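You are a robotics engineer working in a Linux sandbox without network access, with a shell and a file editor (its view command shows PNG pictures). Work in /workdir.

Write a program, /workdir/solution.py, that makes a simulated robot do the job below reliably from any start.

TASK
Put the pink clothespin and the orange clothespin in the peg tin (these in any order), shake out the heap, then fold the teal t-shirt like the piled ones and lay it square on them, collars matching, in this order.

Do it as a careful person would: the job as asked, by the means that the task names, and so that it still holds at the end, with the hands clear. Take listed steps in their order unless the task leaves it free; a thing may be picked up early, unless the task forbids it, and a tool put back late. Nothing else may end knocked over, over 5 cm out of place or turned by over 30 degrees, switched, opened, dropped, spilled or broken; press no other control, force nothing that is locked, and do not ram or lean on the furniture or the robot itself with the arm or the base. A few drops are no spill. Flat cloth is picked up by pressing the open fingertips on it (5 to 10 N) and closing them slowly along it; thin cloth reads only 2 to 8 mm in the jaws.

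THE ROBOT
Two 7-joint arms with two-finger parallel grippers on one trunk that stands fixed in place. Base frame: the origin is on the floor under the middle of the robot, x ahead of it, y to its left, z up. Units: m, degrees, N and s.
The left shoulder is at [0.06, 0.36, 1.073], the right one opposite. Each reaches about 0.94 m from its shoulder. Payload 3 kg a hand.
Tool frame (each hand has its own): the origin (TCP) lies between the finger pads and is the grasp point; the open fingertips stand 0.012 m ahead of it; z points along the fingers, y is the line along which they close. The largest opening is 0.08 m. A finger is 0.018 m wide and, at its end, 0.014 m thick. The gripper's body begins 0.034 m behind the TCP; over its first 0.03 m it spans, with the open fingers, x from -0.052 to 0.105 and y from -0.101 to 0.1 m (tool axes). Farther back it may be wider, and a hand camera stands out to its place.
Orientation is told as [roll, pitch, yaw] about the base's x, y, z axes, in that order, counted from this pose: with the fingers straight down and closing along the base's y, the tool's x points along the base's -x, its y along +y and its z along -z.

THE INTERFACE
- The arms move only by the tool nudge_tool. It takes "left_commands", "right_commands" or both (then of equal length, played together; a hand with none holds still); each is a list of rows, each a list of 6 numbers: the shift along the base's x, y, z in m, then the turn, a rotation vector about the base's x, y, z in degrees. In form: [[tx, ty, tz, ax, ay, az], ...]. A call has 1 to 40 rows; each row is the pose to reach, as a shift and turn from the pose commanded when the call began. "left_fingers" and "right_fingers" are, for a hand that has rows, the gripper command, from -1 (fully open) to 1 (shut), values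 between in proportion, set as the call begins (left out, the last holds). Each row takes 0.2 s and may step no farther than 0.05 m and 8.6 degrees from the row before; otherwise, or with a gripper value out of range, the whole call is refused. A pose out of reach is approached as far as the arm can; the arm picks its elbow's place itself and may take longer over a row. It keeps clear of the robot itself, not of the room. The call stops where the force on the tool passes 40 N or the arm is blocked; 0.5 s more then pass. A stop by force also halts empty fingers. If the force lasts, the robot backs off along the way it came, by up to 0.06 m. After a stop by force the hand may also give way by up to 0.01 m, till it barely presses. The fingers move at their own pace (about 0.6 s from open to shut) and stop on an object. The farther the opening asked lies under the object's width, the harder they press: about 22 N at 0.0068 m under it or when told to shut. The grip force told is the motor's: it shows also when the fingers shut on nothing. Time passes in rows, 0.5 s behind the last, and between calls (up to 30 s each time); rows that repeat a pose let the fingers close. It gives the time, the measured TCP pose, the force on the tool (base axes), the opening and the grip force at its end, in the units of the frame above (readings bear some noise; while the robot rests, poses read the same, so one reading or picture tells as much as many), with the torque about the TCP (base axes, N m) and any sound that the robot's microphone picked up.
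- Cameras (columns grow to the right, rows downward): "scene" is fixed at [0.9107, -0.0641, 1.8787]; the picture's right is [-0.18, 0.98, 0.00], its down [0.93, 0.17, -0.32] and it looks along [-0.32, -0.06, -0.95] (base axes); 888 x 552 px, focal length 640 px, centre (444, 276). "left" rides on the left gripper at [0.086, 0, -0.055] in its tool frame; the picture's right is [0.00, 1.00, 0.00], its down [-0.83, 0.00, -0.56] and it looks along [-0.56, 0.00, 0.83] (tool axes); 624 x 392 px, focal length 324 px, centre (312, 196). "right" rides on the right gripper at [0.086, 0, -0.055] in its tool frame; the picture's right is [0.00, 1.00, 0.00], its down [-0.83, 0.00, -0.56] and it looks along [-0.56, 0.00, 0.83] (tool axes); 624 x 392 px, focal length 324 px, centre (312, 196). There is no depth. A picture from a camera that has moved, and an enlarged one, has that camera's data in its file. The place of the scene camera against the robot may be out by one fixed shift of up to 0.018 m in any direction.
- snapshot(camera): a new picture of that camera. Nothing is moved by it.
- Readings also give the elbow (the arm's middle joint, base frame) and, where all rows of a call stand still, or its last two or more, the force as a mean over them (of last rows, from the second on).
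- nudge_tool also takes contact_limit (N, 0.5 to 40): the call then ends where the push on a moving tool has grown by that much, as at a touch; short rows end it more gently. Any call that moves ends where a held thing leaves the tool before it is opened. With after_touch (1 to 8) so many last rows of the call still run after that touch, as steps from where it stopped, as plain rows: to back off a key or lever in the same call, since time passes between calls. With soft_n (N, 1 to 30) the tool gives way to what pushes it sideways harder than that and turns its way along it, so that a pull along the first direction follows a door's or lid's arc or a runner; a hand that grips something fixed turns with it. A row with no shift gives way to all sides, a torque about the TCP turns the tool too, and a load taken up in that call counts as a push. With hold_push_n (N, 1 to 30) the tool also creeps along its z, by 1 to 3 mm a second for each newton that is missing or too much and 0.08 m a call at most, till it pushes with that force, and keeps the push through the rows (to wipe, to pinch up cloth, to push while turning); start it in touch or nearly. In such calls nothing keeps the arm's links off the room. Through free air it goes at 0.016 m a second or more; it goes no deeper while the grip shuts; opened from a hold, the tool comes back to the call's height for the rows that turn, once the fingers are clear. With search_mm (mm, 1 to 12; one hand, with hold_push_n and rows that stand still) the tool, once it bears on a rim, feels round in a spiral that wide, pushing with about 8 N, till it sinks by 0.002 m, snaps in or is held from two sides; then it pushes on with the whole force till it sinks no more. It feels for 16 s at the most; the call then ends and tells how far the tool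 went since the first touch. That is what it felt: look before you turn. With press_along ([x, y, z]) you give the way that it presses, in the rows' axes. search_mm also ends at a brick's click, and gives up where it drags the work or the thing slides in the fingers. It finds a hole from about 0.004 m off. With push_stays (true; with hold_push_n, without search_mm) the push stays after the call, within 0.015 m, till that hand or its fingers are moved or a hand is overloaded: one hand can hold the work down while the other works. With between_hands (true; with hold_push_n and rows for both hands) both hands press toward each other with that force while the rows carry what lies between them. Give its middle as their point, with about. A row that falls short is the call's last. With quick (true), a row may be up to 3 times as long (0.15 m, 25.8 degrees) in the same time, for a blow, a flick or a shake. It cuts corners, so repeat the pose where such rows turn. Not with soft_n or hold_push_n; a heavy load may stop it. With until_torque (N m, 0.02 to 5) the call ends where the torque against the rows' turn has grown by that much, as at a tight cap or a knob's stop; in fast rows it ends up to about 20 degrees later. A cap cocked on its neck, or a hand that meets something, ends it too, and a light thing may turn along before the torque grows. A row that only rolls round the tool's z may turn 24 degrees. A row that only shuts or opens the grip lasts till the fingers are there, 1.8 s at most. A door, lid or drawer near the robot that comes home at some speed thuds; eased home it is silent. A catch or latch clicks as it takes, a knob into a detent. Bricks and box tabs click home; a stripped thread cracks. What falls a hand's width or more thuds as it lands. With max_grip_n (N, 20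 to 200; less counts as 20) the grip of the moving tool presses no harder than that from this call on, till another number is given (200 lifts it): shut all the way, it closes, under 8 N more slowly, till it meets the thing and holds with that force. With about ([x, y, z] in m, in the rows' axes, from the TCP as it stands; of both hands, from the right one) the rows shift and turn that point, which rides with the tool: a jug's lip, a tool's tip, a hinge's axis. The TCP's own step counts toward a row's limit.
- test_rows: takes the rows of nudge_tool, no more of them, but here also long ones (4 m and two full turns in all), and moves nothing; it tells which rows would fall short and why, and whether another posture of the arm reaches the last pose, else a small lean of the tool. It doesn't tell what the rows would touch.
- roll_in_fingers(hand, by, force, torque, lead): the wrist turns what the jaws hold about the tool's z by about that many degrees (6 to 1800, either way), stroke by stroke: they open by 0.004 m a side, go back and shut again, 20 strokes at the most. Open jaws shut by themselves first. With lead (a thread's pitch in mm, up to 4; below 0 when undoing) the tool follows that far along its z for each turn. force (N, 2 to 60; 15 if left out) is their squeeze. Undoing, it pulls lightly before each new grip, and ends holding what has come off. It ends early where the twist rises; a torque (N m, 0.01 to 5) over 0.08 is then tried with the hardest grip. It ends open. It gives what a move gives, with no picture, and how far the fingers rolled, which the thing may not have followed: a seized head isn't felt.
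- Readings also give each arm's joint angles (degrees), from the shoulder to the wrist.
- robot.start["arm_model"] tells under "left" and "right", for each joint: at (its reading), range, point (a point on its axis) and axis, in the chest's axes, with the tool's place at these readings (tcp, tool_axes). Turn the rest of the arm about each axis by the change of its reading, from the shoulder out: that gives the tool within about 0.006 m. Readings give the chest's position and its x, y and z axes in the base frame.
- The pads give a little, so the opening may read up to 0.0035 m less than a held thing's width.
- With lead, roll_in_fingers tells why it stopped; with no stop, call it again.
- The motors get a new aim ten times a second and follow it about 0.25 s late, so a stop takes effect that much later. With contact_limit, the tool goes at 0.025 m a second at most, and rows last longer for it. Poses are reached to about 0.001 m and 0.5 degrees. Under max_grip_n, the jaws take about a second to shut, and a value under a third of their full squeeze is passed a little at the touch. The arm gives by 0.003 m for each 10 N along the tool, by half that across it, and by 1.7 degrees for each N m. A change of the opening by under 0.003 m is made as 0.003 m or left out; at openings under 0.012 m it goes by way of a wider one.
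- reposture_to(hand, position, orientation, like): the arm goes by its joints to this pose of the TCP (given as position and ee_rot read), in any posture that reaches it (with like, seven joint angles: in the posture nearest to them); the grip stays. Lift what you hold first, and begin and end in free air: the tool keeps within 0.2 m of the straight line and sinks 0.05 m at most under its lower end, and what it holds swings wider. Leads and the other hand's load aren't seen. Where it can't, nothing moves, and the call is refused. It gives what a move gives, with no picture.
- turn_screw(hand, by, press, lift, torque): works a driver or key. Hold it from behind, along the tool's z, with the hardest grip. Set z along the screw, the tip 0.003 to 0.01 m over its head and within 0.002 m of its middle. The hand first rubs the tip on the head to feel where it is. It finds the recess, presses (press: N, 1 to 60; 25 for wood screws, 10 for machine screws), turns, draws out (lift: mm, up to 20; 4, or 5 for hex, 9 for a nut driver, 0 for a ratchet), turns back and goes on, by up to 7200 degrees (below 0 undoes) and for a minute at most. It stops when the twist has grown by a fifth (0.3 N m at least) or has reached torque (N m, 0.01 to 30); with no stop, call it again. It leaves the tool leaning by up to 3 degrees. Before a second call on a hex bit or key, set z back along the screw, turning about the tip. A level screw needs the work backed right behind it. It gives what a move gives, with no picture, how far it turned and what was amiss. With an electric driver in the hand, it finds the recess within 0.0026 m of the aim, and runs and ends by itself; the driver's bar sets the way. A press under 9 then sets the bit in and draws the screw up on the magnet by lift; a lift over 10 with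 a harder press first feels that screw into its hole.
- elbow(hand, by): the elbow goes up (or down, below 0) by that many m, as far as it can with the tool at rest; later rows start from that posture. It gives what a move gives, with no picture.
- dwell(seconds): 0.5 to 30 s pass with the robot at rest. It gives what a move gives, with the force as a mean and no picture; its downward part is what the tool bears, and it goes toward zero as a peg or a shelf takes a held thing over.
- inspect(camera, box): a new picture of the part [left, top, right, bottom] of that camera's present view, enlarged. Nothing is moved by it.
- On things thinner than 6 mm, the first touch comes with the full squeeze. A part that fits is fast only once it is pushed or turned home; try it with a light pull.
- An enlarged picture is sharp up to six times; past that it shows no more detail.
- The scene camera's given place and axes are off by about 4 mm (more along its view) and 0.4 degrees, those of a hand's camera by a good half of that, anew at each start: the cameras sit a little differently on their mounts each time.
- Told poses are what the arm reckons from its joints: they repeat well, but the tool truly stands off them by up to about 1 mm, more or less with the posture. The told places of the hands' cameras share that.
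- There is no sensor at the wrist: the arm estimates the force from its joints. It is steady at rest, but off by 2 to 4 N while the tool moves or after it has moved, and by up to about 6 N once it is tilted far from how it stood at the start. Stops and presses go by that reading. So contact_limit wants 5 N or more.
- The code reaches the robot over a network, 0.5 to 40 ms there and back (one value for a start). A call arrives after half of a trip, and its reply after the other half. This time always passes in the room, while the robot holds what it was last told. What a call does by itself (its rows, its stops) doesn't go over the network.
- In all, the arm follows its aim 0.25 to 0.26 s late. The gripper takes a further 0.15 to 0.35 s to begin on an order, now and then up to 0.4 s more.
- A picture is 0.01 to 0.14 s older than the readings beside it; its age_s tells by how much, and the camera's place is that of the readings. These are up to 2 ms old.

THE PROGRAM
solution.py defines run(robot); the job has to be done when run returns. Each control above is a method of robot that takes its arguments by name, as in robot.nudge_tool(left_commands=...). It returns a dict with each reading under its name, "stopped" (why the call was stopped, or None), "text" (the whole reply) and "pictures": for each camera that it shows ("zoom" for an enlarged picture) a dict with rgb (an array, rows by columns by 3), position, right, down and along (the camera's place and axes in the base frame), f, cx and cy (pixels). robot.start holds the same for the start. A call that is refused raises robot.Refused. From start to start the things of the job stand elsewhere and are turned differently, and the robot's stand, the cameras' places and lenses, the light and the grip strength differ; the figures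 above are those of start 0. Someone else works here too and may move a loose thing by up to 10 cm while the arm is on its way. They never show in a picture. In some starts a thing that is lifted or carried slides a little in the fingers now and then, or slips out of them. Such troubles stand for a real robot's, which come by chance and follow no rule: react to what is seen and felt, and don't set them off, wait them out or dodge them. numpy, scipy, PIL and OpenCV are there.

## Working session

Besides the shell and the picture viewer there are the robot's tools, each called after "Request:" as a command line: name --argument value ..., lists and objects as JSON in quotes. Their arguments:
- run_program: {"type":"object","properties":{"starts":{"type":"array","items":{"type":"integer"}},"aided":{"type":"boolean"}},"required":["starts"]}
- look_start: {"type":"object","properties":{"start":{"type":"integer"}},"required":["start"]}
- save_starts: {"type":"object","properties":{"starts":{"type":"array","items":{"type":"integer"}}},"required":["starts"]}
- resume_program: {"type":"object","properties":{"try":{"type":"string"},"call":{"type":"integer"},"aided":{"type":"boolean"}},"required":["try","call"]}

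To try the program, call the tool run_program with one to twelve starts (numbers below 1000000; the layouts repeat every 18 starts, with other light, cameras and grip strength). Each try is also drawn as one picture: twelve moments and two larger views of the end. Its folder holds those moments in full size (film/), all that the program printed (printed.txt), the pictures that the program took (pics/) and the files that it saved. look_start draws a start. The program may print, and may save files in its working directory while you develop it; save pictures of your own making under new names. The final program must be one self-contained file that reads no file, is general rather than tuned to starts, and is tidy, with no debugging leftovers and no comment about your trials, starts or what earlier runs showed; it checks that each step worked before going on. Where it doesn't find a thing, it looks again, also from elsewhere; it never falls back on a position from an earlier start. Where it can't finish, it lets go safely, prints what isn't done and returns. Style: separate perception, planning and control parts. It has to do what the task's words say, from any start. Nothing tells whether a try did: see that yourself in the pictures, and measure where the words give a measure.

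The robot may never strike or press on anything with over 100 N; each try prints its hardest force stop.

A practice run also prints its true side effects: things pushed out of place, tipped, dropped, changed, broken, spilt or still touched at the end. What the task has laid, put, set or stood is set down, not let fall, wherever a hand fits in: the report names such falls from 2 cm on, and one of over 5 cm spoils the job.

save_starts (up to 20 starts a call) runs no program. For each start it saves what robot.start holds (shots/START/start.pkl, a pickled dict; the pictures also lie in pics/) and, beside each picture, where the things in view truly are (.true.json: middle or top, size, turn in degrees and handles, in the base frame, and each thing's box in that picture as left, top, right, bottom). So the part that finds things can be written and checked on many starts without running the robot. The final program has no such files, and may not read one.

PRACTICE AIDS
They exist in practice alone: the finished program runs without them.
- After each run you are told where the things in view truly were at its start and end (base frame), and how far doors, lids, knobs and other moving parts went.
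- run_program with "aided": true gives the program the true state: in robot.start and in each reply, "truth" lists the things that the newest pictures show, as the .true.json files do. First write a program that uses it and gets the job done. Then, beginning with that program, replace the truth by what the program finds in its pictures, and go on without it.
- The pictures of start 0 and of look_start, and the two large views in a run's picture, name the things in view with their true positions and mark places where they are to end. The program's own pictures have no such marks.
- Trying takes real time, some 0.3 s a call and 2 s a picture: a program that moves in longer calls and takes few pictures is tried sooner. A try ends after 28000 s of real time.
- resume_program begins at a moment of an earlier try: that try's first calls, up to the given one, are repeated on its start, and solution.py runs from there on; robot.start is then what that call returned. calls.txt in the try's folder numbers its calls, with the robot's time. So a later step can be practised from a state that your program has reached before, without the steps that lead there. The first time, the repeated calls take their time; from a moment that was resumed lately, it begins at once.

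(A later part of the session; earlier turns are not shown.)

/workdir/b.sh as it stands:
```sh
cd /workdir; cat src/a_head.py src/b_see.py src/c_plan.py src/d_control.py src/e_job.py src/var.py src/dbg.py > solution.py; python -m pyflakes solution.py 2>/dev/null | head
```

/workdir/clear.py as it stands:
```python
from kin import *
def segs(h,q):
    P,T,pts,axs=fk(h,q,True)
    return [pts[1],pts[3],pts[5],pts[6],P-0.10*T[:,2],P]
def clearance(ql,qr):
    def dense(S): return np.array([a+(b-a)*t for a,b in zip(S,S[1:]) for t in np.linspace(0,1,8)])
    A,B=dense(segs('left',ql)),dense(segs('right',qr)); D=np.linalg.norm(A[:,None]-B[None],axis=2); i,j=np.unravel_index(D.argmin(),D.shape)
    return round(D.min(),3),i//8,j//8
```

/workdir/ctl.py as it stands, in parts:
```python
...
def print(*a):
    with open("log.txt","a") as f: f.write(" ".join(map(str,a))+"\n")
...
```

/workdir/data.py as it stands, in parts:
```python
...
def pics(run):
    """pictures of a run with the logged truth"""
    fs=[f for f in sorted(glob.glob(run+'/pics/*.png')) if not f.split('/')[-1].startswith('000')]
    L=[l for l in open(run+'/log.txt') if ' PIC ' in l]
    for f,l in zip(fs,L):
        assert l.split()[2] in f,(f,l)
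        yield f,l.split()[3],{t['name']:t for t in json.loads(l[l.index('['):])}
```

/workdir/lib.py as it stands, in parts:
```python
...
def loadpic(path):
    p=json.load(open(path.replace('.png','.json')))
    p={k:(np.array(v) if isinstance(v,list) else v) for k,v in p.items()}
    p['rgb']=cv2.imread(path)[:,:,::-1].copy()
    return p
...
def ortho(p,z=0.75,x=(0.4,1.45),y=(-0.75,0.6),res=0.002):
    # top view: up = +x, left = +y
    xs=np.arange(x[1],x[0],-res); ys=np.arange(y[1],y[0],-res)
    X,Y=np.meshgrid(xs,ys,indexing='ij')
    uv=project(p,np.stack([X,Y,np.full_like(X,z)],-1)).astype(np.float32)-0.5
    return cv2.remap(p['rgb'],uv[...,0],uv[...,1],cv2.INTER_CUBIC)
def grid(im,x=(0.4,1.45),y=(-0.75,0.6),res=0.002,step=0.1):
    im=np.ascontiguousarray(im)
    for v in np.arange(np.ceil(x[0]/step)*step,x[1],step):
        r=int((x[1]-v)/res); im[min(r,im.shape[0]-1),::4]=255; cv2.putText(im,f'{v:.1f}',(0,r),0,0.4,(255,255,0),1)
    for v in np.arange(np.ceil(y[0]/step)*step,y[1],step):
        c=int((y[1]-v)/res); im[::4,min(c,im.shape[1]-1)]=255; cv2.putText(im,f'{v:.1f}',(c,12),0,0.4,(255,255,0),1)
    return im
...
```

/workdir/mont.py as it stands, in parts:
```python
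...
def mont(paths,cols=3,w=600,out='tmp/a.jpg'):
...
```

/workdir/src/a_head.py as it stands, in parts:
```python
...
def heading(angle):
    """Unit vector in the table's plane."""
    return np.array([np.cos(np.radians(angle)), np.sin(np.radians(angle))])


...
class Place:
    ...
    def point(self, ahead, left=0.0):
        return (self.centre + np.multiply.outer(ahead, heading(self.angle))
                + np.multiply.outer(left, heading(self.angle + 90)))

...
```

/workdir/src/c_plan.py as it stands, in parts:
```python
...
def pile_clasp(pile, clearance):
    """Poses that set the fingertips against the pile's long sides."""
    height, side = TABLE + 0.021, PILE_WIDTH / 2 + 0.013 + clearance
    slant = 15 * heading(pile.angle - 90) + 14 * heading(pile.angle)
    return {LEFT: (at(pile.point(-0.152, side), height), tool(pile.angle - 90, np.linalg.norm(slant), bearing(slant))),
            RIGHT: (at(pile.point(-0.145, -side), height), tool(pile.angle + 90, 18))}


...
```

```bash
cd /workdir && cat mock2.py | head -120; python - <<'E'
import re
s=open('src/c_plan.py').read()
s=s.replace("pile.point(-0.152, side)","pile.point(-0.158, side)").replace("14 * heading(pile.angle)","16 * heading(pile.angle)")
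open('src/c_plan.py','w').write(s)
E
sh b.sh; python mock2.py 0 | head -40
```

```text
"""kinematic dry run with faked perception: prints rows out of reach, joint jumps, and arm clearances"""
import sys,types,numpy as np,pickle,os,traceback
from kin import *
from ctl import R0
from clear import clearance
class Refused(Exception): pass
def who():
    f=sys._getframe(2); w=[]
    while f and len(w)<2:
        if f.f_code.co_filename=='solution.py' and f.f_code.co_name not in('move','travel','stay','set_gap','call','reposture'): w.append(f"{f.f_code.co_name}:{f.f_lineno}")
        f=f.f_back
    return ' '.join(w)
def stack():
    f=sys._getframe(1); w=[]
    while f: w.append(f.f_code.co_name); f=f.f_back
    return w
class Mock:
    Refused=Refused
    def __init__(s,n):
        s.start=pickle.load(open(f'/workdir/shots/{n}/start.pkl','rb')); s.t=0; s.n=0
        s.q={h:np.array(s.start[h+'_joint angles'],float) for h in ('left','right')}
        s.cmd={h:fk(h,s.q[h]) for h in s.q}; s.gap={h:0.08 for h in s.q}; s.F={h:[0,0,0] for h in s.q}; s.stop=None; s.marks={}
    def reply(s):
        d=dict(s.start); d.update(time=s.t,stopped=s.stop,truth=[]); s.stop=None
        for h in s.q:
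            P,T=fk(h,s.q[h]); d[h+'_position']=P.round(4).tolist(); d[h+'_ee_rot']=Rot.from_matrix(T@R0).as_euler("xyz",degrees=True).round(2).tolist(); d[h+'_joint angles']=s.q[h].round().tolist(); d[h+'_finger_gap']=s.gap[h]; d[h+'_wrist_force']=s.F[h]
        return d
    def snapshot(s,camera): return s.reply()
    def reposture_to(s,hand,position,orientation,like=None):
        R=rpy(*orientation); q,e,a=ik(hand,position,R,like if like is not None else s.q[hand],200)
        if e>0.002: print('reposture fails',hand,position,who())
        s.q[hand]=q; s.cmd[hand]=(np.array(position,float),R); s.t+=4; print('  repost',hand,q.round(),clearance(s.q['left'],s.q['right'])); return s.reply()
    def dwell(s,seconds): s.t+=seconds; return s.reply()
    def nudge_tool(s,quick=False,**a):
        k=3 if quick else 1; s.n+=1; H=[h for h in s.q if h+'_commands' in a]; st=stack()
        for w in st:
            if w in STEPS: s.marks.setdefault(w,round(s.t))
        rows={h:np.array(a[h+'_commands']) for h in H}; n=len(rows[H[0]]); assert 1<=n<=40
        base=dict(s.cmd); prev={h:np.zeros(6) for h in H}; worst={h:0 for h in H}; dq={h:0 for h in H}; cl=(9,)
        for h in H:
            s.F[h]=[0,0,0]
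            if h+'_fingers' in a: s.gap[h]=max(0.012 if 'pick_pin' in st else 0.0065,(1-a[h+'_fingers'])*0.04)
        if 'stretch' in st:
            d=np.linalg.norm(base['left'][0]-base['right'][0]); want=0.76 if 'lay_diagonal' in st else 0.56 if 'shake_out' in st else d+0.01
            for h in H: rows[h]=rows[h]*(want-d)/2/np.linalg.norm(rows[h][-1,:3])
            s.stop='contact'
        for i in range(n):
            for h in H:
                r=rows[h][i]; p0,Ra=base[h]
                assert np.linalg.norm(r[:3]-prev[h][:3])<=0.05*k+1e-9
                assert (Rot.from_rotvec(r[3:],degrees=True)*Rot.from_rotvec(prev[h][3:],degrees=True).inv()).magnitude()<=np.radians(8.6*k)
                prev[h]=r; p=p0+r[:3]
                if 'hold_push_n' in a and 'between_hands' not in a:
                    s.F[h]=(-8*Ra[:,2]).tolist()
                    if n>1: p=p+0.014*Ra[:,2]
                s.cmd[h]=(p,Rot.from_rotvec(r[3:],degrees=True).as_matrix()@Ra)
                q,e,an=ik(h,*s.cmd[h],s.q[h]); dq[h]=max(dq[h],np.abs(q-s.q[h]).max()); s.q[h]=q; worst[h]=max(worst[h],e,an/1000)
            cl=min(cl,clearance(s.q['left'],s.q['right']))
        for h in H:
            if worst[h]>0.002 or dq[h]>25*(1.6 if quick else 1) or VERB: print('call',s.n,who(),h,'short %.3f'%worst[h],'dq %.0f'%dq[h],s.cmd[h][0].round(3),s.q[h].round())
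        if cl[0]<0.19: print('   clearance',who(),cl)
        s.t+=0.5+0.2*n; return s.reply()
VERB='-v' in sys.argv
STEPS='put_pins_in_tin slide_pile take_lobe take_tail lay_diagonal take_shoulder shake_out fold_in_half take_collar_end lay_on_pile'.split()
n=int(sys.argv[1]); m=Mock(n); os.chdir('/workdir/tmp'); open('log.txt','w')
G={}; exec(compile(open('/workdir/solution.py').read(),'solution.py','exec'),G)
Place,Box,GRID=G['Place'],G['Box'],G['GRID']; A=np.array
S=dict(pin=0,pile=0)
def rect(x0,x1,y0,y1): return (GRID[...,0]>x0)&(GRID[...,0]<x1)&(GRID[...,1]>y0)&(GRID[...,1]<y1)
def dot(x,y,r): return np.linalg.norm(GRID-[x,y],axis=-1)<r
G['wood_colour']=lambda p:(0,0)
G['find_footprint']=lambda ps: dot(0.73,-0.005,0.11)|(dot(0.665,-0.10,0.03) if n in(0,1,3,7,9) else dot(0.79,0.08,0.03))
G['find_tin']=lambda p:Box(A([0.65,0.31]),80.,0.135,0.11)
def npick(): return S['pin']
G['pins_in']=lambda p,t:{c:A([0.65,0.33]) for c in ('pink','orange')[:S['pin']//2]}
def find_pin(p,c,h):
    if S['pin']%2: return Box(A([0.6,0.16]),0.,0.076,0.02)
    return Box(A([0.65,-0.58] if c=='pink' else [0.86,-0.55]),10.,0.076,0.02)
G['find_pin']=find_pin
lp=G['Job'].lay_pin
def lay_pin(*a): lp(*a); S['pin']+=1
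G['Job'].lay_pin=lay_pin
def find_pile(p): S['pile']+=1; return Place(A([0.76,-0.38]),3.) if S['pile']==1 else Place(A([0.665,-0.445]),-44.)
G['find_pile']=find_pile
def shirt_mask(p,*a):
    st=stack(); x=0.48 if G['V'].get('half')==3 else 0.565
    return (rect(0.64,0.68,-0.08,0.2) if 'take_tail' in st else rect(x-0.01,x+0.44,-0.48,0.2)),np.ones(GRID.shape[:2],bool)
G['shirt_mask']=shirt_mask
G['fit_outline']=lambda *a,**k:(Place(A([0.72,0.187]),131.),0.002)
G['true_cross_line']=lambda j:(A([0.58,-0.14]),A([1.0,-0.14]))
G['true_neck']=lambda j:Place(A([0.81,-0.15]),0.)
G['run'](m); print('time',m.t,m.marks); os.system('grep -A30 Traceback log.txt')
{'half': 1, 'end': 'S'}
call 53 slide_pile:734 bring_pile:739 right short 0.000 dq 25 [ 0.429 -0.477  0.931] [  9. -18. -32. 162.  16.  27. -81.]
  repost left [ 30.  -1.   0. 146. -15.  18.  29.] (np.float64(0.574), np.int64(2), np.int64(4))
  repost right [   2.   62.   24.   58.  -37.   48. -142.] (np.float64(0.364), np.int64(4), np.int64(1))
   clearance pinch:753 fold_in_half:857 (np.float64(0.185), np.int64(2), np.int64(1))
   clearance press:515 pinch:755 (np.float64(0.175), np.int64(2), np.int64(1))
   clearance pinch:756 fold_in_half:857 (np.float64(0.175), np.int64(2), np.int64(1))
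   clearance fold_in_half:867 run:930 (np.float64(0.183), np.int64(2), np.int64(1))
time 196.79999999999998 {'put_pins_in_tin': 2, 'slide_pile': 58, 'take_lobe': 69, 'take_tail': 87, 'lay_diagonal': 94, 'take_shoulder': 105, 'shake_out': 111, 'fold_in_half': 121, 'take_collar_end': 162, 'lay_on_pile': 171}
```

Request:
run_program --starts '[0,1,2,3,4,5,7,8,9,13,14,17]' --aided true

```text
start 0: the program ran to its end; ended at 297 s after 190 calls; force stops 1, the hardest at 40 N; side effects: none; picture: runs/020_start0/film.png
truly, at the start (base frame, m): pink clothespin middle [0.677, -0.593, 0.758], turned -98.0 degrees; peg tin inside top [0.658, 0.321, 0.754], turned -101.0 degrees; orange clothespin middle [0.78, -0.57, 0.758], turned -90.0 degrees; teal t-shirt middle [0.724, 0.005, 0.791], its own corners (two of the hem, then the upper outer ends) [[0.629, -0.008, 0.759], [0.732, 0.027, 0.751], [0.638, -0.102, 0.758], [0.649, 0.069, 0.751]], the middle of its top edge [0.83, -0.029, 0.754], 12% lying open; folded beige t-shirt middle [0.765, -0.399, 0.779], turned -87.0 degrees
truly, at the end (base frame, m): pink clothespin middle [0.656, 0.339, 0.762], turned -99.0 degrees; peg tin inside top [0.658, 0.321, 0.754], turned -101.0 degrees; orange clothespin middle [0.653, 0.297, 0.762], turned -96.0 degrees; teal t-shirt middle [0.64, -0.44, 0.798], its own corners (two of the hem, then the upper outer ends) [[0.495, -0.432, 0.723], [0.62, -0.38, 0.8], [0.758, -0.45, 0.79], [0.719, -0.523, 0.801]], the middle of its top edge [0.86, -0.529, 0.791], 34% lying open
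{'half': 1, 'end': 'S'}
Trying again: the pink pin was missed

start 1: the program ran to its end; ended at 100 s after 80 calls; force stops 1, the hardest at 40 N; side effects: none; picture: runs/020_start1/film.png
truly, at the start (base frame, m): pink clothespin middle [0.633, -0.588, 0.758], turned -103.0 degrees; peg tin inside top [0.631, 0.297, 0.754], turned -87.0 degrees; orange clothespin middle [0.757, -0.592, 0.758], turned -94.0 degrees; teal t-shirt middle [0.724, 0.005, 0.791], its own corners (two of the hem, then the upper outer ends) [[0.629, -0.008, 0.759], [0.732, 0.027, 0.751], [0.638, -0.102, 0.758], [0.649, 0.069, 0.751]], the middle of its top edge [0.83, -0.029, 0.754], 12% lying open; peg tin middle [0.631, 0.297, 0.767], turned -87.0 degrees; folded beige t-shirt middle [0.765, -0.399, 0.779], turned -87.0 degrees
truly, at the end (base frame, m): pink clothespin middle [0.627, 0.273, 0.762], turned -90.0 degrees; peg tin inside top [0.631, 0.297, 0.754], turned -87.0 degrees; orange clothespin middle [0.629, 0.315, 0.762], turned -85.0 degrees; teal t-shirt middle [0.724, 0.005, 0.791], its own corners (two of the hem, then the upper outer ends) [[0.629, -0.008, 0.759], [0.732, 0.027, 0.751], [0.638, -0.102, 0.758], [0.649, 0.069, 0.751]], the middle of its top edge [0.83, -0.029, 0.754], 12% lying open; folded grey t-shirt middle [0.77, -0.405, 0.759], turned -90.0 degrees; folded beige t-shirt middle [0.765, -0.399, 0.779], turned -87.0 degrees
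{'half': 2, 'end': 'S'}
Trying again: the orange pin was missed
^^
  File "solution.py", line 507, in travel
    raise Trouble(f"a move was stopped ({stopped})")
<run_path>.Trouble: a move was stopped (stopped in row 17 (left hand): the force on the tool passed its limit at 40 N (the readings are from after the stop); the commanded pose is now the measured one)

start 2: the program ran to its end; ended at 247 s after 150 calls; force stops 0; side effects: none; picture: runs/020_start2/film.png
truly, at the start (base frame, m): pink clothespin middle [0.65, -0.58, 0.758], turned -80.0 degrees; peg tin inside top [0.659, 0.321, 0.754], turned -98.0 degrees; orange clothespin middle [0.763, -0.578, 0.758], turned -90.0 degrees; teal t-shirt middle [0.736, -0.025, 0.791], its own corners (two of the hem, then the upper outer ends) [[0.831, -0.012, 0.759], [0.728, -0.047, 0.751], [0.822, 0.082, 0.758], [0.811, -0.089, 0.751]], the middle of its top edge [0.63, 0.009, 0.754], 12% lying open; peg tin middle [0.659, 0.321, 0.767], turned -98.0 degrees
truly, at the end (base frame, m): pink clothespin middle [0.658, 0.345, 0.762], turned -99.0 degrees; peg tin inside top [0.659, 0.321, 0.754], turned -98.0 degrees; orange clothespin middle [0.655, 0.301, 0.762], turned -100.0 degrees; teal t-shirt middle [0.677, -0.432, 0.8], its own corners (two of the hem, then the upper outer ends) [[0.528, -0.551, 0.75], [0.678, -0.371, 0.812], [0.649, -0.386, 0.79], [0.883, -0.356, 0.79]], the middle of its top edge [0.839, -0.547, 0.782], 28% lying open
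{'half': 3, 'end': 'S'}

start 3: the program ran to its end; ended at 92 s after 74 calls; force stops 1, the hardest at 40 N; side effects: none; picture: runs/020_start3/film.png
truly, at the start (base frame, m): pink clothespin middle [0.632, -0.586, 0.758], turned -86.0 degrees; peg tin inside top [0.659, 0.318, 0.754], turned -68.0 degrees; orange clothespin middle [0.747, -0.575, 0.758], turned -91.0 degrees; teal t-shirt middle [0.724, 0.005, 0.791], its own corners (two of the hem, then the upper outer ends) [[0.629, -0.008, 0.759], [0.732, 0.027, 0.751], [0.638, -0.102, 0.758], [0.649, 0.069, 0.751]], the middle of its top edge [0.83, -0.029, 0.754], 12% lying open; folded beige t-shirt middle [0.765, -0.399, 0.779], turned -87.0 degrees; folded grey t-shirt middle [0.77, -0.405, 0.759], turned -90.0 degrees; peg tin middle [0.659, 0.318, 0.767], turned -68.0 degrees
truly, at the end (base frame, m): pink clothespin middle [0.662, 0.299, 0.762], turned -69.0 degrees; peg tin inside top [0.659, 0.318, 0.754], turned -68.0 degrees; orange clothespin middle [0.647, 0.338, 0.762], turned -69.0 degrees; teal t-shirt middle [0.724, 0.005, 0.791], its own corners (two of the hem, then the upper outer ends) [[0.629, -0.008, 0.759], [0.732, 0.027, 0.751], [0.638, -0.102, 0.758], [0.649, 0.069, 0.751]], the middle of its top edge [0.83, -0.029, 0.754], 12% lying open; folded grey t-shirt middle [0.77, -0.404, 0.759], turned -90.0 degrees; folded beige t-shirt middle [0.765, -0.398, 0.779], turned -88.0 degrees
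{'half': 1, 'end': 'T'}
^^
  File "solution.py", line 507, in travel
    raise Trouble(f"a move was stopped ({stopped})")
<run_path>.Trouble: a move was stopped (stopped in row 17 (left hand): the force on the tool passed its limit at 40 N (the readings are from after the stop); the commanded pose is now the measured one)

start 4: the program ran to its end; ended at 249 s after 163 calls; force stops 0; side effects: line pile was pushed out of place; line tee is still touched; picture: runs/020_start4/film.png
truly, at the start (base frame, m): pink clothespin middle [0.643, -0.592, 0.758], turned -82.0 degrees; peg tin inside top [0.682, 0.314, 0.754], turned -106.0 degrees; orange clothespin middle [0.74, -0.591, 0.758], turned -93.0 degrees; teal t-shirt middle [0.736, -0.025, 0.791], its own corners (two of the hem, then the upper outer ends) [[0.831, -0.012, 0.759], [0.728, -0.047, 0.751], [0.822, 0.082, 0.758], [0.811, -0.089, 0.751]], the middle of its top edge [0.63, 0.009, 0.754], 12% lying open; folded beige t-shirt middle [0.76, -0.366, 0.779], turned -88.0 degrees; folded grey t-shirt middle [0.766, -0.373, 0.759], turned -91.0 degrees
truly, at the end (base frame, m): pink clothespin middle [0.683, 0.332, 0.762], turned -104.0 degrees; peg tin inside top [0.682, 0.314, 0.754], turned -106.0 degrees; orange clothespin middle [0.675, 0.29, 0.762], turned -104.0 degrees; teal t-shirt middle [0.651, -0.113, 0.767], its own corners (two of the hem, then the upper outer ends) [[0.714, 0.059, 0.76], [0.728, -0.316, 0.795], [0.745, -0.243, 0.754], [0.706, 0.091, 0.751]], the middle of its top edge [0.865, -0.118, 0.758], 45% lying open; peg tin middle [0.682, 0.314, 0.767], turned -106.0 degrees
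{'half': 2, 'end': 'T'}
k.point(v, u), yaw, gap)
    ~~~~~~~~~~^^^^^^^^^^^^^^^^^^^^^^^^^^^^^^^^^^^
  File "solution.py", line 755, in pinch
    arms.press(hand, 8)
    ~~~~~~~~~~^^^^^^^^^
  File "solution.py", line 518, in press
    raise Trouble("the fingertips met nothing")
<run_path>.Trouble: the fingertips met nothing

start 5: the program ran to its end; ended at 265 s after 165 calls; force stops 0; side effects: none; picture: runs/020_start5/film.png
truly, at the start (base frame, m): pink clothespin middle [0.664, -0.587, 0.758], turned -85.0 degrees; peg tin inside top [0.679, 0.298, 0.754], turned -84.0 degrees; orange clothespin middle [0.772, -0.595, 0.758], turned -84.0 degrees; teal t-shirt middle [0.736, -0.025, 0.791], its own corners (two of the hem, then the upper outer ends) [[0.831, -0.012, 0.759], [0.728, -0.047, 0.751], [0.822, 0.082, 0.758], [0.811, -0.089, 0.751]], the middle of its top edge [0.63, 0.009, 0.754], 12% lying open; folded beige t-shirt middle [0.765, -0.399, 0.779], turned -87.0 degrees; folded grey t-shirt middle [0.77, -0.405, 0.759], turned -90.0 degrees; peg tin middle [0.679, 0.298, 0.767], turned -84.0 degrees
truly, at the end (base frame, m): pink clothespin middle [0.677, 0.277, 0.762], turned -84.0 degrees; peg tin inside top [0.679, 0.298, 0.754], turned -84.0 degrees; orange clothespin middle [0.676, 0.318, 0.762], turned -87.0 degrees; teal t-shirt middle [0.725, -0.403, 0.803], its own corners (two of the hem, then the upper outer ends) [[0.562, -0.486, 0.751], [0.709, -0.299, 0.795], [0.822, -0.293, 0.793], [0.865, -0.421, 0.796]], the middle of its top edge [0.959, -0.373, 0.791], 31% lying open
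{'half': 3, 'end': 'T'}

start 7: the program ran to its end; ended at 121 s after 85 calls; force stops 0; side effects: line pile was pushed out of place; picture: runs/020_start7/film.png
truly, at the start (base frame, m): pink clothespin middle [0.642, -0.59, 0.758], turned -80.0 degrees; peg tin inside top [0.639, 0.294, 0.754], turned -74.0 degrees; orange clothespin middle [0.75, -0.579, 0.758], turned -81.0 degrees; teal t-shirt middle [0.724, 0.005, 0.791], its own corners (two of the hem, then the upper outer ends) [[0.629, -0.008, 0.759], [0.732, 0.027, 0.751], [0.638, -0.102, 0.758], [0.649, 0.069, 0.751]], the middle of its top edge [0.83, -0.029, 0.754], 12% lying open; folded beige t-shirt middle [0.762, -0.393, 0.779], turned -88.0 degrees; folded grey t-shirt middle [0.769, -0.4, 0.759], turned -91.0 degrees
truly, at the end (base frame, m): pink clothespin middle [0.639, 0.274, 0.762], turned -75.0 degrees; peg tin inside top [0.639, 0.294, 0.754], turned -74.0 degrees; orange clothespin middle [0.632, 0.317, 0.762], turned -75.0 degrees; teal t-shirt middle [0.724, 0.005, 0.791], its own corners (two of the hem, then the upper outer ends) [[0.629, -0.008, 0.759], [0.732, 0.027, 0.751], [0.638, -0.102, 0.758], [0.649, 0.069, 0.751]], the middle of its top edge [0.83, -0.029, 0.754], 12% lying open; folded beige t-shirt middle [0.697, -0.444, 0.779], turned -127.0 degrees; folded grey t-shirt middle [0.69, -0.44, 0.759], turned -129.0 degrees
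{'half': 1, 'end': 'I'}
    try: _run(spy)
         ~~~~^^^^^
  File "solution.py", line 924, in run
    job.bring_pile(TURNED_PILE)
    ~~~~~~~~~~~~~~^^^^^^^^^^^^^
  File "solution.py", line 744, in bring_pile
    raise Trouble("the pile did not slide as it should")
<run_path>.Trouble: the pile did not slide as it should

start 8: the program ran to its end; ended at 105 s after 80 calls; force stops 1, the hardest at 40 N; side effects: none; picture: runs/020_start8/film.png
truly, at the start (base frame, m): pink clothespin middle [0.657, -0.573, 0.758], turned -93.0 degrees; peg tin inside top [0.678, 0.317, 0.754], turned -120.0 degrees; orange clothespin middle [0.774, -0.589, 0.758], turned -88.0 degrees; teal t-shirt middle [0.736, -0.025, 0.791], its own corners (two of the hem, then the upper outer ends) [[0.831, -0.012, 0.759], [0.728, -0.047, 0.751], [0.822, 0.082, 0.758], [0.811, -0.089, 0.751]], the middle of its top edge [0.63, 0.009, 0.754], 12% lying open; peg tin middle [0.678, 0.317, 0.767], turned -120.0 degrees
truly, at the end (base frame, m): pink clothespin middle [0.684, 0.338, 0.762], turned -122.0 degrees; peg tin inside top [0.678, 0.317, 0.754], turned -120.0 degrees; orange clothespin middle [0.668, 0.297, 0.762], turned -118.0 degrees; teal t-shirt middle [0.736, -0.025, 0.791], its own corners (two of the hem, then the upper outer ends) [[0.831, -0.012, 0.759], [0.728, -0.047, 0.751], [0.822, 0.082, 0.758], [0.811, -0.089, 0.751]], the middle of its top edge [0.63, 0.009, 0.754], 12% lying open; folded grey t-shirt middle [0.764, -0.403, 0.759], turned -90.0 degrees; folded beige t-shirt middle [0.759, -0.396, 0.779], turned -88.0 degrees
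{'half': 2, 'end': 'I'}
Trying again: the orange pin was missed
^^
  File "solution.py", line 507, in travel
    raise Trouble(f"a move was stopped ({stopped})")
<run_path>.Trouble: a move was stopped (stopped in row 17 (left hand): the force on the tool passed its limit at 40 N (the readings are from after the stop); the commanded pose is now the measured one)

start 9: the program ran to its end; ended at 103 s after 93 calls; force stops 0; side effects: none; picture: runs/020_start9/film.png
truly, at the start (base frame, m): pink clothespin middle [0.673, -0.58, 0.758], turned -90.0 degrees; peg tin inside top [0.645, 0.303, 0.754], turned -101.0 degrees; orange clothespin middle [0.775, -0.579, 0.758], turned -86.0 degrees; teal t-shirt middle [0.724, 0.005, 0.791], its own corners (two of the hem, then the upper outer ends) [[0.629, -0.008, 0.759], [0.732, 0.027, 0.751], [0.638, -0.102, 0.758], [0.649, 0.069, 0.751]], the middle of its top edge [0.83, -0.029, 0.754], 12% lying open; folded beige t-shirt middle [0.753, -0.388, 0.779], turned -87.0 degrees; folded grey t-shirt middle [0.758, -0.393, 0.759], turned -90.0 degrees
truly, at the end (base frame, m): pink clothespin middle [0.669, 0.204, 0.758], turned -85.0 degrees; peg tin inside top [0.649, 0.289, 0.754], turned -101.0 degrees; orange clothespin middle [0.775, -0.579, 0.758], turned -86.0 degrees; teal t-shirt middle [0.724, 0.005, 0.791], its own corners (two of the hem, then the upper outer ends) [[0.629, -0.008, 0.759], [0.732, 0.027, 0.751], [0.638, -0.102, 0.758], [0.649, 0.069, 0.751]], the middle of its top edge [0.83, -0.029, 0.754], 12% lying open; peg tin middle [0.649, 0.289, 0.767], turned -101.0 degrees; folded beige t-shirt middle [0.753, -0.388, 0.779], turned -87.0 degrees; folded grey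 t-shirt middle [0.758, -0.393, 0.759], turned -90.0 degrees
{'half': 3, 'end': 'I'}
Trying again: the pink pin was missed
Trying again: the pink pin was missed
Trying again: the pink pin was missed
Trying again: the pink pin was missed
Trying again: the pink pin was missed
Trying again: the pink pin was missed
Trying again: the pink pin was missed
 run
    try: _run(spy)
         ~~~~^^^^^
  File "solution.py", line 923, in run
    job.put_pins_in_tin(heap)
    ~~~~~~~~~~~~~~~~~~~^^^^^^
  File "solution.py", line 652, in put_pins_in_tin
    raise Trouble("the pins are not both in the tin")
<run_path>.Trouble: the pins are not both in the tin

start 13: the program ran to its end; ended at 287 s after 176 calls; force stops 1, the hardest at 40 N; side effects: none; picture: runs/020_start13/film.png
truly, at the start (base frame, m): pink clothespin middle [0.658, -0.577, 0.758], turned -90.0 degrees; peg tin inside top [0.657, 0.295, 0.754], turned -120.0 degrees; orange clothespin middle [0.763, -0.59, 0.758], turned -82.0 degrees; teal t-shirt middle [0.736, -0.025, 0.791], its own corners (two of the hem, then the upper outer ends) [[0.831, -0.012, 0.759], [0.728, -0.047, 0.751], [0.822, 0.082, 0.758], [0.811, -0.089, 0.751]], the middle of its top edge [0.63, 0.009, 0.754], 12% lying open; folded beige t-shirt middle [0.765, -0.399, 0.779], turned -87.0 degrees; folded grey t-shirt middle [0.77, -0.405, 0.759], turned -90.0 degrees
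truly, at the end (base frame, m): pink clothespin middle [0.661, 0.313, 0.762], turned -122.0 degrees; peg tin inside top [0.657, 0.295, 0.754], turned -120.0 degrees; orange clothespin middle [0.645, 0.275, 0.762], turned -120.0 degrees; teal t-shirt middle [0.645, -0.45, 0.801], its own corners (two of the hem, then the upper outer ends) [[0.549, -0.467, 0.799], [0.637, -0.403, 0.798], [0.746, -0.423, 0.79], [0.746, -0.512, 0.8]], the middle of its top edge [0.869, -0.515, 0.791], 32% lying open
{'half': 1, 'end': 'S'}

start 14: the program ran to its end; ended at 277 s after 180 calls; force stops 2, the hardest at 40 N; side effects: line pile was pushed out of place; picture: runs/020_start14/film.png
truly, at the start (base frame, m): pink clothespin middle [0.648, -0.595, 0.758], turned -94.0 degrees; peg tin inside top [0.673, 0.291, 0.754], turned -62.0 degrees; orange clothespin middle [0.76, -0.597, 0.758], turned -90.0 degrees; teal t-shirt middle [0.736, -0.025, 0.791], its own corners (two of the hem, then the upper outer ends) [[0.831, -0.012, 0.759], [0.728, -0.047, 0.751], [0.822, 0.082, 0.758], [0.811, -0.089, 0.751]], the middle of its top edge [0.63, 0.009, 0.754], 12% lying open; folded beige t-shirt middle [0.765, -0.399, 0.779], turned -87.0 degrees
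truly, at the end (base frame, m): pink clothespin middle [0.676, 0.268, 0.762], turned -62.0 degrees; peg tin inside top [0.673, 0.291, 0.754], turned -62.0 degrees; orange clothespin middle [0.66, 0.299, 0.762], turned -63.0 degrees; teal t-shirt middle [0.624, -0.421, 0.799], its own corners (two of the hem, then the upper outer ends) [[0.465, -0.351, 0.747], [0.66, -0.326, 0.792], [0.776, -0.473, 0.79], [0.676, -0.475, 0.807]], the middle of its top edge [0.805, -0.575, 0.79], 34% lying open; folded beige t-shirt middle [0.67, -0.445, 0.779], turned -135.0 degrees; folded grey t-shirt middle [0.694, -0.442, 0.759], turned -122.0 degrees; scrap tray middle [0.795, -0.205, 0.459], turned -90.0 degrees; brown carton right bottom flap middle [0.725, -0.035, 0.453], turned to -0.0 degrees (shut 90.0, open 0.0); brown carton back bottom flap middle [0.721, 0.0, 0.46], turned to 0.0 degrees (shut 90.0, open 0.0); two-handle faucet middle [0.792, 0.14, 0.586], turned -90.0 degrees
truly, parts that move: brown carton right bottom flap turns from 90 (shut) to 0 (open) degrees: -0 at the start, -0 to -0 on the way, -0 at the end; brown carton back bottom flap turns from 90 (shut) to 0 (open) degrees: 0 at the start, 0 to 0 on the way, 0 at the end
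{'half': 2, 'end': 'S'}
Trying again: a move was stopped (stopped in row 7 (right hand): the held thing left the tool; the commanded pose is now the measured one)
^^
  File "solution.py", line 507, in travel
    raise Trouble(f"a move was stopped ({stopped})")
<run_path>.Trouble: a move was stopped (stopped in row 15 (left hand): the force on the tool passed its limit at 40 N (the readings are from after the stop); the commanded pose is now the measured one)

start 17: the program ran to its end; ended at 273 s after 166 calls; force stops 0; side effects: none; picture: runs/020_start17/film.png
truly, at the start (base frame, m): pink clothespin middle [0.649, -0.581, 0.758], turned -94.0 degrees; peg tin inside top [0.642, 0.323, 0.754], turned -105.0 degrees; orange clothespin middle [0.771, -0.591, 0.758], turned -98.0 degrees; teal t-shirt middle [0.736, -0.025, 0.791], its own corners (two of the hem, then the upper outer ends) [[0.831, -0.012, 0.759], [0.728, -0.047, 0.751], [0.822, 0.082, 0.758], [0.811, -0.089, 0.751]], the middle of its top edge [0.63, 0.009, 0.754], 12% lying open; peg tin middle [0.642, 0.323, 0.767], turned -105.0 degrees
truly, at the end (base frame, m): pink clothespin middle [0.643, 0.341, 0.762], turned -101.0 degrees; peg tin inside top [0.642, 0.323, 0.754], turned -105.0 degrees; orange clothespin middle [0.635, 0.3, 0.762], turned -102.0 degrees; teal t-shirt middle [0.742, -0.401, 0.802], its own corners (two of the hem, then the upper outer ends) [[0.654, -0.485, 0.791], [0.654, -0.289, 0.795], [0.801, -0.346, 0.79], [0.896, -0.404, 0.804]], the middle of its top edge [0.948, -0.425, 0.805], 32% lying open
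{'half': 3, 'end': 'S'}
```

View /workdir/runs/020_start17/film.png

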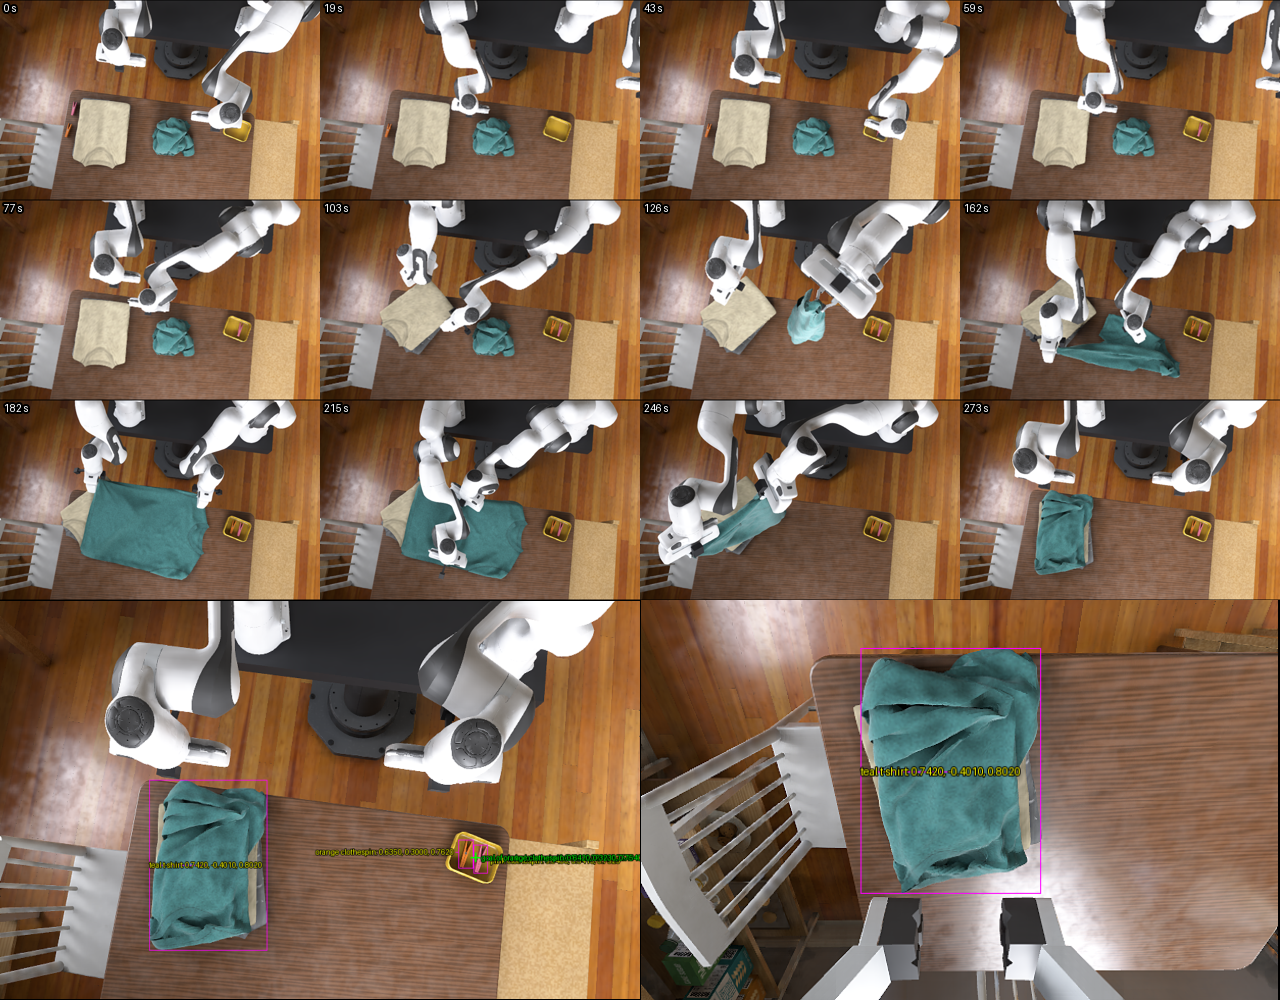

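```bash
cd /workdir; ls runs/020_start17/pics | tr '\n' ' '; cat mont.py crop.py lg.py data.py; for n in 0 1 2 3 4 5 7 8 9 13 14 17; do echo == $n; grep -E "^(PILE|LOBE|TAIL|STRETCH|NECK|CROSS|FOLDEDGE|ENDGAP)" runs/020_start$n/log.txt | tr '\n' ';'; echo; done
```

```text
000_left.json 000_left.png 000_right.json 000_right.png 000_scene.json 000_scene.png 002_left.json 002_left.png 003_right.json 003_right.png 005_right.json 005_right.png 007_left.json 007_left.png 010_right.json 010_right.png 012_right.json 012_right.png 027_left.json 027_left.png 029_right.json 029_right.png 031_right.json 031_right.png 033_right.json 033_right.png 036_left.json 036_left.png 043_left.json 043_left.png 050_left.json 050_left.png 053_right.json 053_right.png 055_right.json 055_right.png 070_left.json 070_left.png 073_right.json 073_right.png 075_right.json 075_right.png 077_right.json 077_right.png 080_left.json 080_left.png 087_left.json 087_left.png 094_left.json 094_left.png 102_right.json 102_right.png 105_left.json 105_left.png 106_right.json 106_right.png 116_right.json 116_right.png 130_left.json 130_left.png 141_scene.json 141_scene.png 143_scene.json 143_scene.png 147_left.json 147_left.png 148_right.json 148_right.png 162_scene.json 162_scene.png 166_scene.json 166_scene.png 168_scene.json 168_scene.png 172_right.json 172_right.png 178_scene.json 178_scene.png 180_scene.json 180_scene.png 186_right.json 186_right.png 187_scene.json 187_scene.png 193_left.json 193_left.png 194_right.json 194_right.png import sys,cv2,numpy as np,glob
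def mont(paths,cols=3,w=600,out='tmp/a.jpg'):
    ims=[]
    for p in paths:
        im=cv2.imread(p) if isinstance(p,str) else p
        im=cv2.resize(im,(w,int(w*im.shape[0]/im.shape[1])),interpolation=cv2.INTER_AREA if w<im.shape[1] else cv2.INTER_CUBIC)
        if isinstance(p,str): cv2.putText(im,p.replace('runs/','').replace('pics/','').replace('.png',''),(3,14),0,0.45,(0,255,255),1)
        ims.append(im)
    h=max(i.shape[0] for i in ims); ims=[np.pad(i,((0,h-i.shape[0]),(0,0),(0,0))) for i in ims]
    while len(ims)%cols: ims.append(ims[0]*0)
    cv2.imwrite(out,np.vstack([np.hstack(ims[i:i+cols]) for i in range(0,len(ims),cols)]),[1,88])
if __name__=='__main__':
    mont([p for a in sys.argv[3:] for p in sorted(glob.glob(a))],int(sys.argv[1]),int(sys.argv[2]))
import sys,glob
from lib import *
from mont import mont
z=float(sys.argv[1]); x0,x1,y0,y1=map(float,sys.argv[2].split(',')); res=float(sys.argv[3]); ims=[]
for a in sys.argv[5:]:
  for f in sorted(glob.glob(a)):
    p=loadpic(f); im=grid(ortho(p,z,(x0,x1),(y0,y1),res),(x0,x1),(y0,y1),res)
    cv2.putText(im,f.replace('runs/','').replace('pics/',''),(40,im.shape[0]-8),0,0.45,(255,255,0),1); ims.append(im[:,:,::-1].copy())
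mont(ims,int(sys.argv[4]),ims[0].shape[1])
import sys,re,json
names=[a[1:] for a in sys.argv[1:] if a.startswith('+')]
for d in [a for a in sys.argv[1:] if not a.startswith('+')]:
    L=open(d+'/log.txt').read().split('\n'); print('==',d); out=[]; last={}; rt=0
    for i,l in enumerate(L):
        m=re.match(r'#(\d+) \[(.*?)s rt(\d+)\] (\S+).*? stop=(.*)',l)
        if m:
            g=[re.search(r'gap (\S+)',L[i+k]).group(1) for k in (1,2)]; rt=m.group(3)
            st='' if m.group(5)=='None' else ' !!'+m.group(5)[:90]
            key=(round(float(g[0])*1000),round(float(g[1])*1000))
            if key!=last.get('g') or st: out.append(f"{m.group(1)} {m.group(2)}s {m.group(4)} {key[0]}/{key[1]}{st}")
            last['g']=key
        elif ' PIC ' in l:
            for t in json.loads(l[l.index('['):]):
                if any(n in t['name'] for n in names):
                    v=(t.get('centre') or t.get('top'),t.get('yaw'))
                    if v!=last.get(t['name']): out.append(f"<{l.split()[0]} {t['name'][:6]} {v}>")
                    last[t['name']]=v
        elif l and not l.startswith('    '): out.append('\n  '+l+'\n')
    print('; '.join(out),'rt',rt)
import glob,json,re
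from lib import *
def pics(run):
    """pictures of a run with the logged truth"""
    fs=[f for f in sorted(glob.glob(run+'/pics/*.png')) if not f.split('/')[-1].startswith('000')]
    L=[l for l in open(run+'/log.txt') if ' PIC ' in l]
    for f,l in zip(fs,L):
        assert l.split()[2] in f,(f,l)
        yield f,l.split()[3],{t['name']:t for t in json.loads(l[l.index('['):])}
== 0
PILE [0.6715, -0.4465] -40.2364;PILE [0.6688, -0.4478] -45.0;LOBE [0.6484, -0.122] 60.2839 -186.5917;TAIL [0.63, -0.0244] 89.4465;STRETCH 0.7516;NECK [0.7763, 0.2029] 126.8384 0.0021;STRETCH 0.5861;CROSS [0.576, -0.1954] [0.9488, -0.2297] -0.018 0.394;STRETCH 0.3639;FOLDEDGE 0.578;ENDGAP 0.0038;
== 1

== 2
PILE [0.6703, -0.4461] -42.8789;LOBE [0.8018, 0.1027] -116.8399 3.6596;TAIL [0.665, -0.0048] 98.2691;STRETCH 0.7329;NECK [0.7904, 0.2006] 126.0934 0.0016;STRETCH 0.5824;CROSS [0.4992, -0.1959] [0.8969, -0.2299] -0.008 0.418;STRETCH 0.3633;ENDGAP 0.0019;
== 3

== 4
PILE [0.666, -0.44] -41.4965;LOBE [0.8, 0.1016] -114.9999 4.4511;TAIL [0.589, 0.0128] 96.0197;STRETCH 0.7483;NECK [0.7822, 0.2102] 126.728 0.0033;STRETCH 0.5874;CROSS [0.5917, -0.2333] [0.878, -0.2272] -0.034 0.328;STRETCH 0.3686;FOLDEDGE 0.58;
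== 5
PILE [0.668, -0.441] -41.3194;LOBE [0.8036, 0.1018] -116.7392 2.9999;TAIL [0.603, -0.0243] 93.4204;STRETCH 0.719;NECK [0.7837, 0.1825] 126.1 0.0034;STRETCH 0.544;CROSS [0.5231, -0.1838] [0.873, -0.2303] -0.038 0.38;STRETCH 0.3742;ENDGAP 0.0042;
== 7
PILE [0.6867, -0.442] -36.2095;PILE [0.6912, -0.4442] -36.8699;PILE [0.6938, -0.444] -35.4457;
== 8

== 9

== 13
PILE [0.6671, -0.4499] -40.156;PILE [0.6699, -0.4497] -41.9872;LOBE [0.7976, 0.0975] -113.0946 3.4884;TAIL [0.642, -0.0102] 88.7104;STRETCH 0.7254;NECK [0.7835, 0.2082] 124.815 0.0016;STRETCH 0.5955;CROSS [0.5891, -0.1937] [0.9527, -0.2262] -0.042 0.398;STRETCH 0.3734;FOLDEDGE 0.578;ENDGAP 0.0049;
== 14
PILE [0.6719, -0.4495] -43.7455;LOBE [0.8018, 0.0996] -111.3901 3.3276;TAIL [0.6, -0.0133] 89.0595;STRETCH 0.7461;NECK [0.7928, 0.1923] 126.704 0.0037;STRETCH 0.5822;CROSS [0.5877, -0.2404] [0.9569, -0.2396] -0.028 0.414;STRETCH 0.4495;FOLDEDGE 0.566;ENDGAP 0.0038;
== 17
PILE [0.6692, -0.4472] -41.0091;LOBE [0.7998, 0.1] -113.871 4.2338;TAIL [0.632, -0.0307] 88.14;STRETCH 0.7106;NECK [0.7895, 0.1798] 127.1962 0.0021;STRETCH 0.5684;CROSS [0.5183, -0.1952] [0.8782, -0.238] -0.032 0.404;STRETCH 0.3575;ENDGAP 0.0035;
```

```bash
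cd /workdir && cat > st.py <<'E'
import sys,glob
from data import pics
from lib import *
from mont import mont
# usage: st.py run_prefix caller_regex camera z x0,x1,y0,y1 res cols [index list]
import re
def select(pre,rx,cam,idx=None):
    for run in sorted(glob.glob(f'runs/{pre}'),key=lambda r:(r.split('_')[0],int(re.findall(r'\d+',r)[-1]))):
        try: got=[(f,c,t) for f,c,t in pics(run) if re.match(rx,c) and cam in f]
        except Exception as e: print(run,e); continue
        if idx is not None: got=[got[i] for i in idx if -len(got)<=i<len(got)]
        yield from got
if __name__=='__main__':
    pre,rx,cam=sys.argv[1:4]; idx=[int(i) for i in sys.argv[8].split(',')] if len(sys.argv)>8 else None
    ims=[]
    for f,c,t in select(pre,rx,cam,idx):
        if sys.argv[4]=='raw':
            im=cv2.imread(f)
            if sys.argv[5]!='-':
                l,tp,r,b=map(int,sys.argv[5].split(',')); im=im[tp:b,l:r].copy()
            w=int(sys.argv[6]); im=cv2.resize(im,(w,w*im.shape[0]//im.shape[1]),interpolation=cv2.INTER_AREA if w<im.shape[1] else cv2.INTER_CUBIC)
        else:
            z=float(sys.argv[4]); x0,x1,y0,y1=map(float,sys.argv[5].split(',')); res=float(sys.argv[6])
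            im=grid(ortho(loadpic(f),z,(x0,x1),(y0,y1),res),(x0,x1),(y0,y1),res)[:,:,::-1].copy()
        cv2.putText(im,f.replace('runs/','').replace('pics/','').replace('.png',''),(30,im.shape[0]-8),0,0.42,(0,255,255),1); ims.append(im)
    mont(ims,int(sys.argv[7]),ims[0].shape[1])
E
python st.py '020_*' shake_out scene 0.755 0.42,1.2,-0.66,0.36 0.0022 4 1; cp tmp/a.jpg tmp/b.jpg; python st.py '020_*' fold_in_half scene raw 150,150,700,552 420 4 -2,-1
```

```text
Traceback (most recent call last):
  File "/workdir/st.py", line 26, in <module>
    mont(ims,int(sys.argv[7]),ims[0].shape[1])
                              ~~~^^^
IndexError: list index out of range
Traceback (most recent call last):
  File "/workdir/st.py", line 26, in <module>
    mont(ims,int(sys.argv[7]),ims[0].shape[1])
                              ~~~^^^
IndexError: list index out of range
```

View /workdir/tmp/b.jpg

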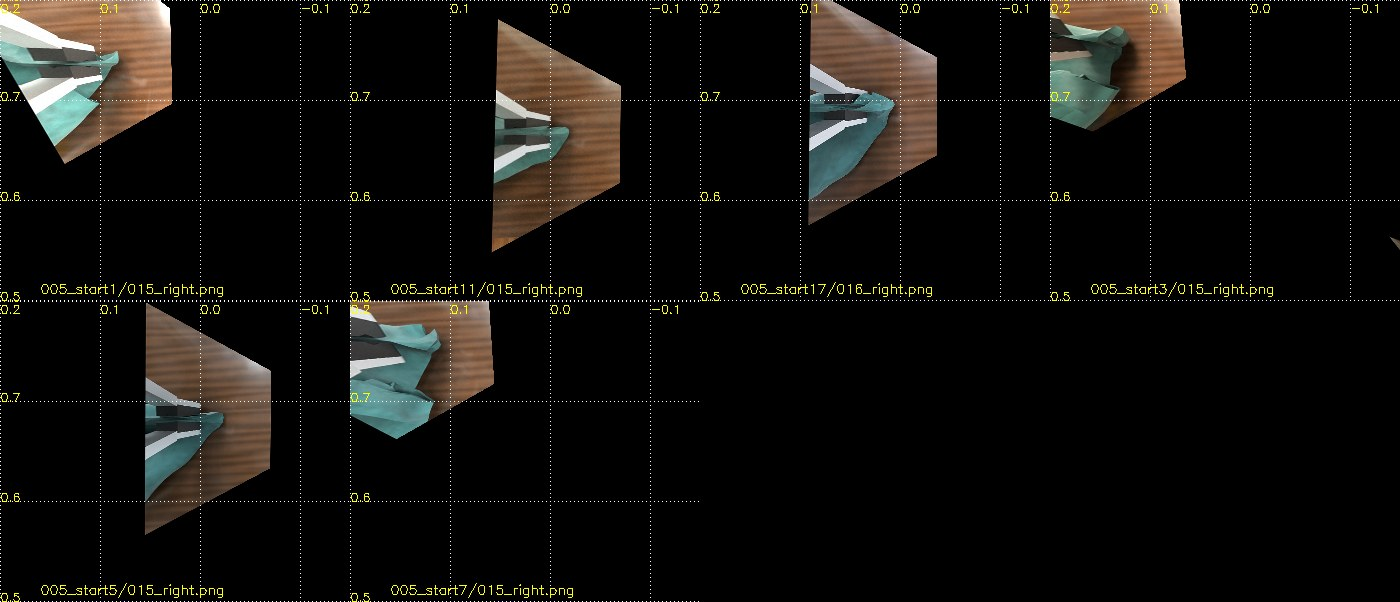

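View /workdir/tmp/a.jpg

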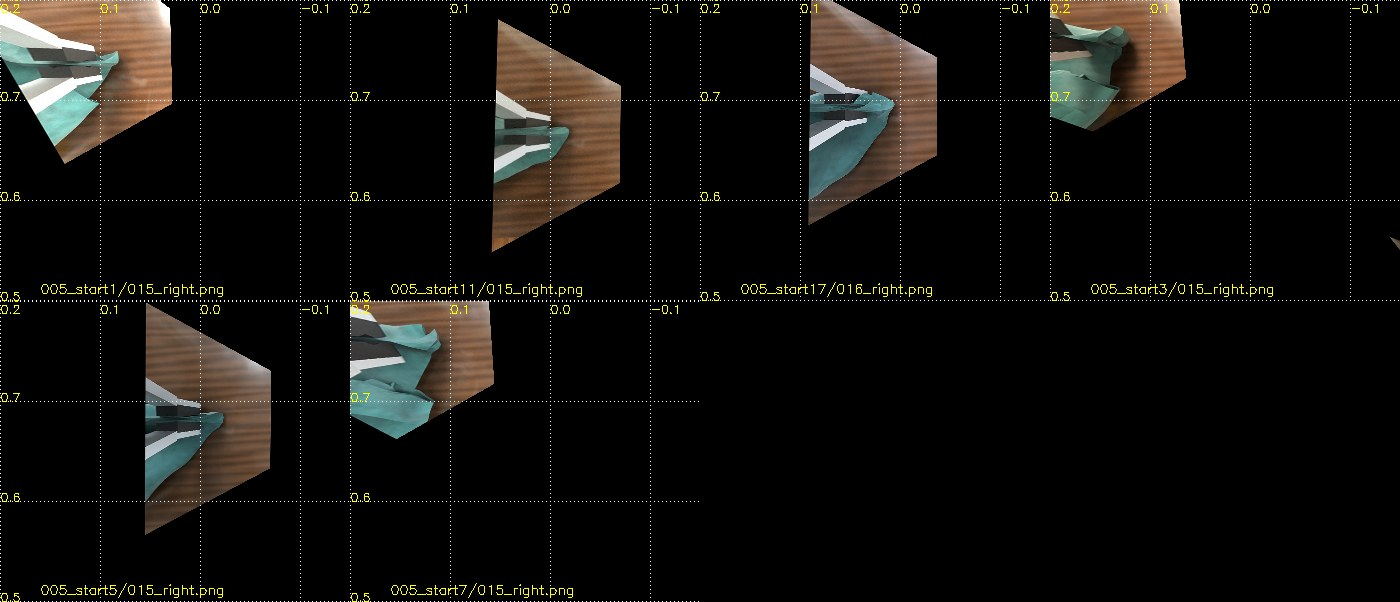

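```bash
cd /workdir && cat > data.py <<'E'
import glob,json,re
from lib import *
def pics(run):
    """pictures of a run with the logged truth"""
    fs=[f for f in sorted(glob.glob(run+'/pics/*.png')) if not f.split('/')[-1].startswith('000')]
    L=[];last=''
    for l in open(run+'/log.txt'):
        m=re.match(r'#(\d+) \[.*?\] (.*?) stop=',l)
        if m: last=m.group(2)
        if ' PIC ' in l: L.append((l,last))
    fs=fs[len(fs)-len(L):]
    for f,(l,last) in zip(fs,L):
        assert l.split()[2] in f,(f,l)
        yield f,l.split()[3]+' '+last,{t['name']:t for t in json.loads(l[l.index('['):])}
E
sed -i 's/re.match(rx,c)/re.search(rx,c)/' st.py
python st.py '020_*' shake_out scene 0.755 0.42,1.2,-0.66,0.36 0.0022 4 1; cp tmp/a.jpg tmp/b.jpg; python st.py '020_*' fold_in_half scene raw 150,150,700,552 420 4 -2,-1
```

```text
(no output)
```

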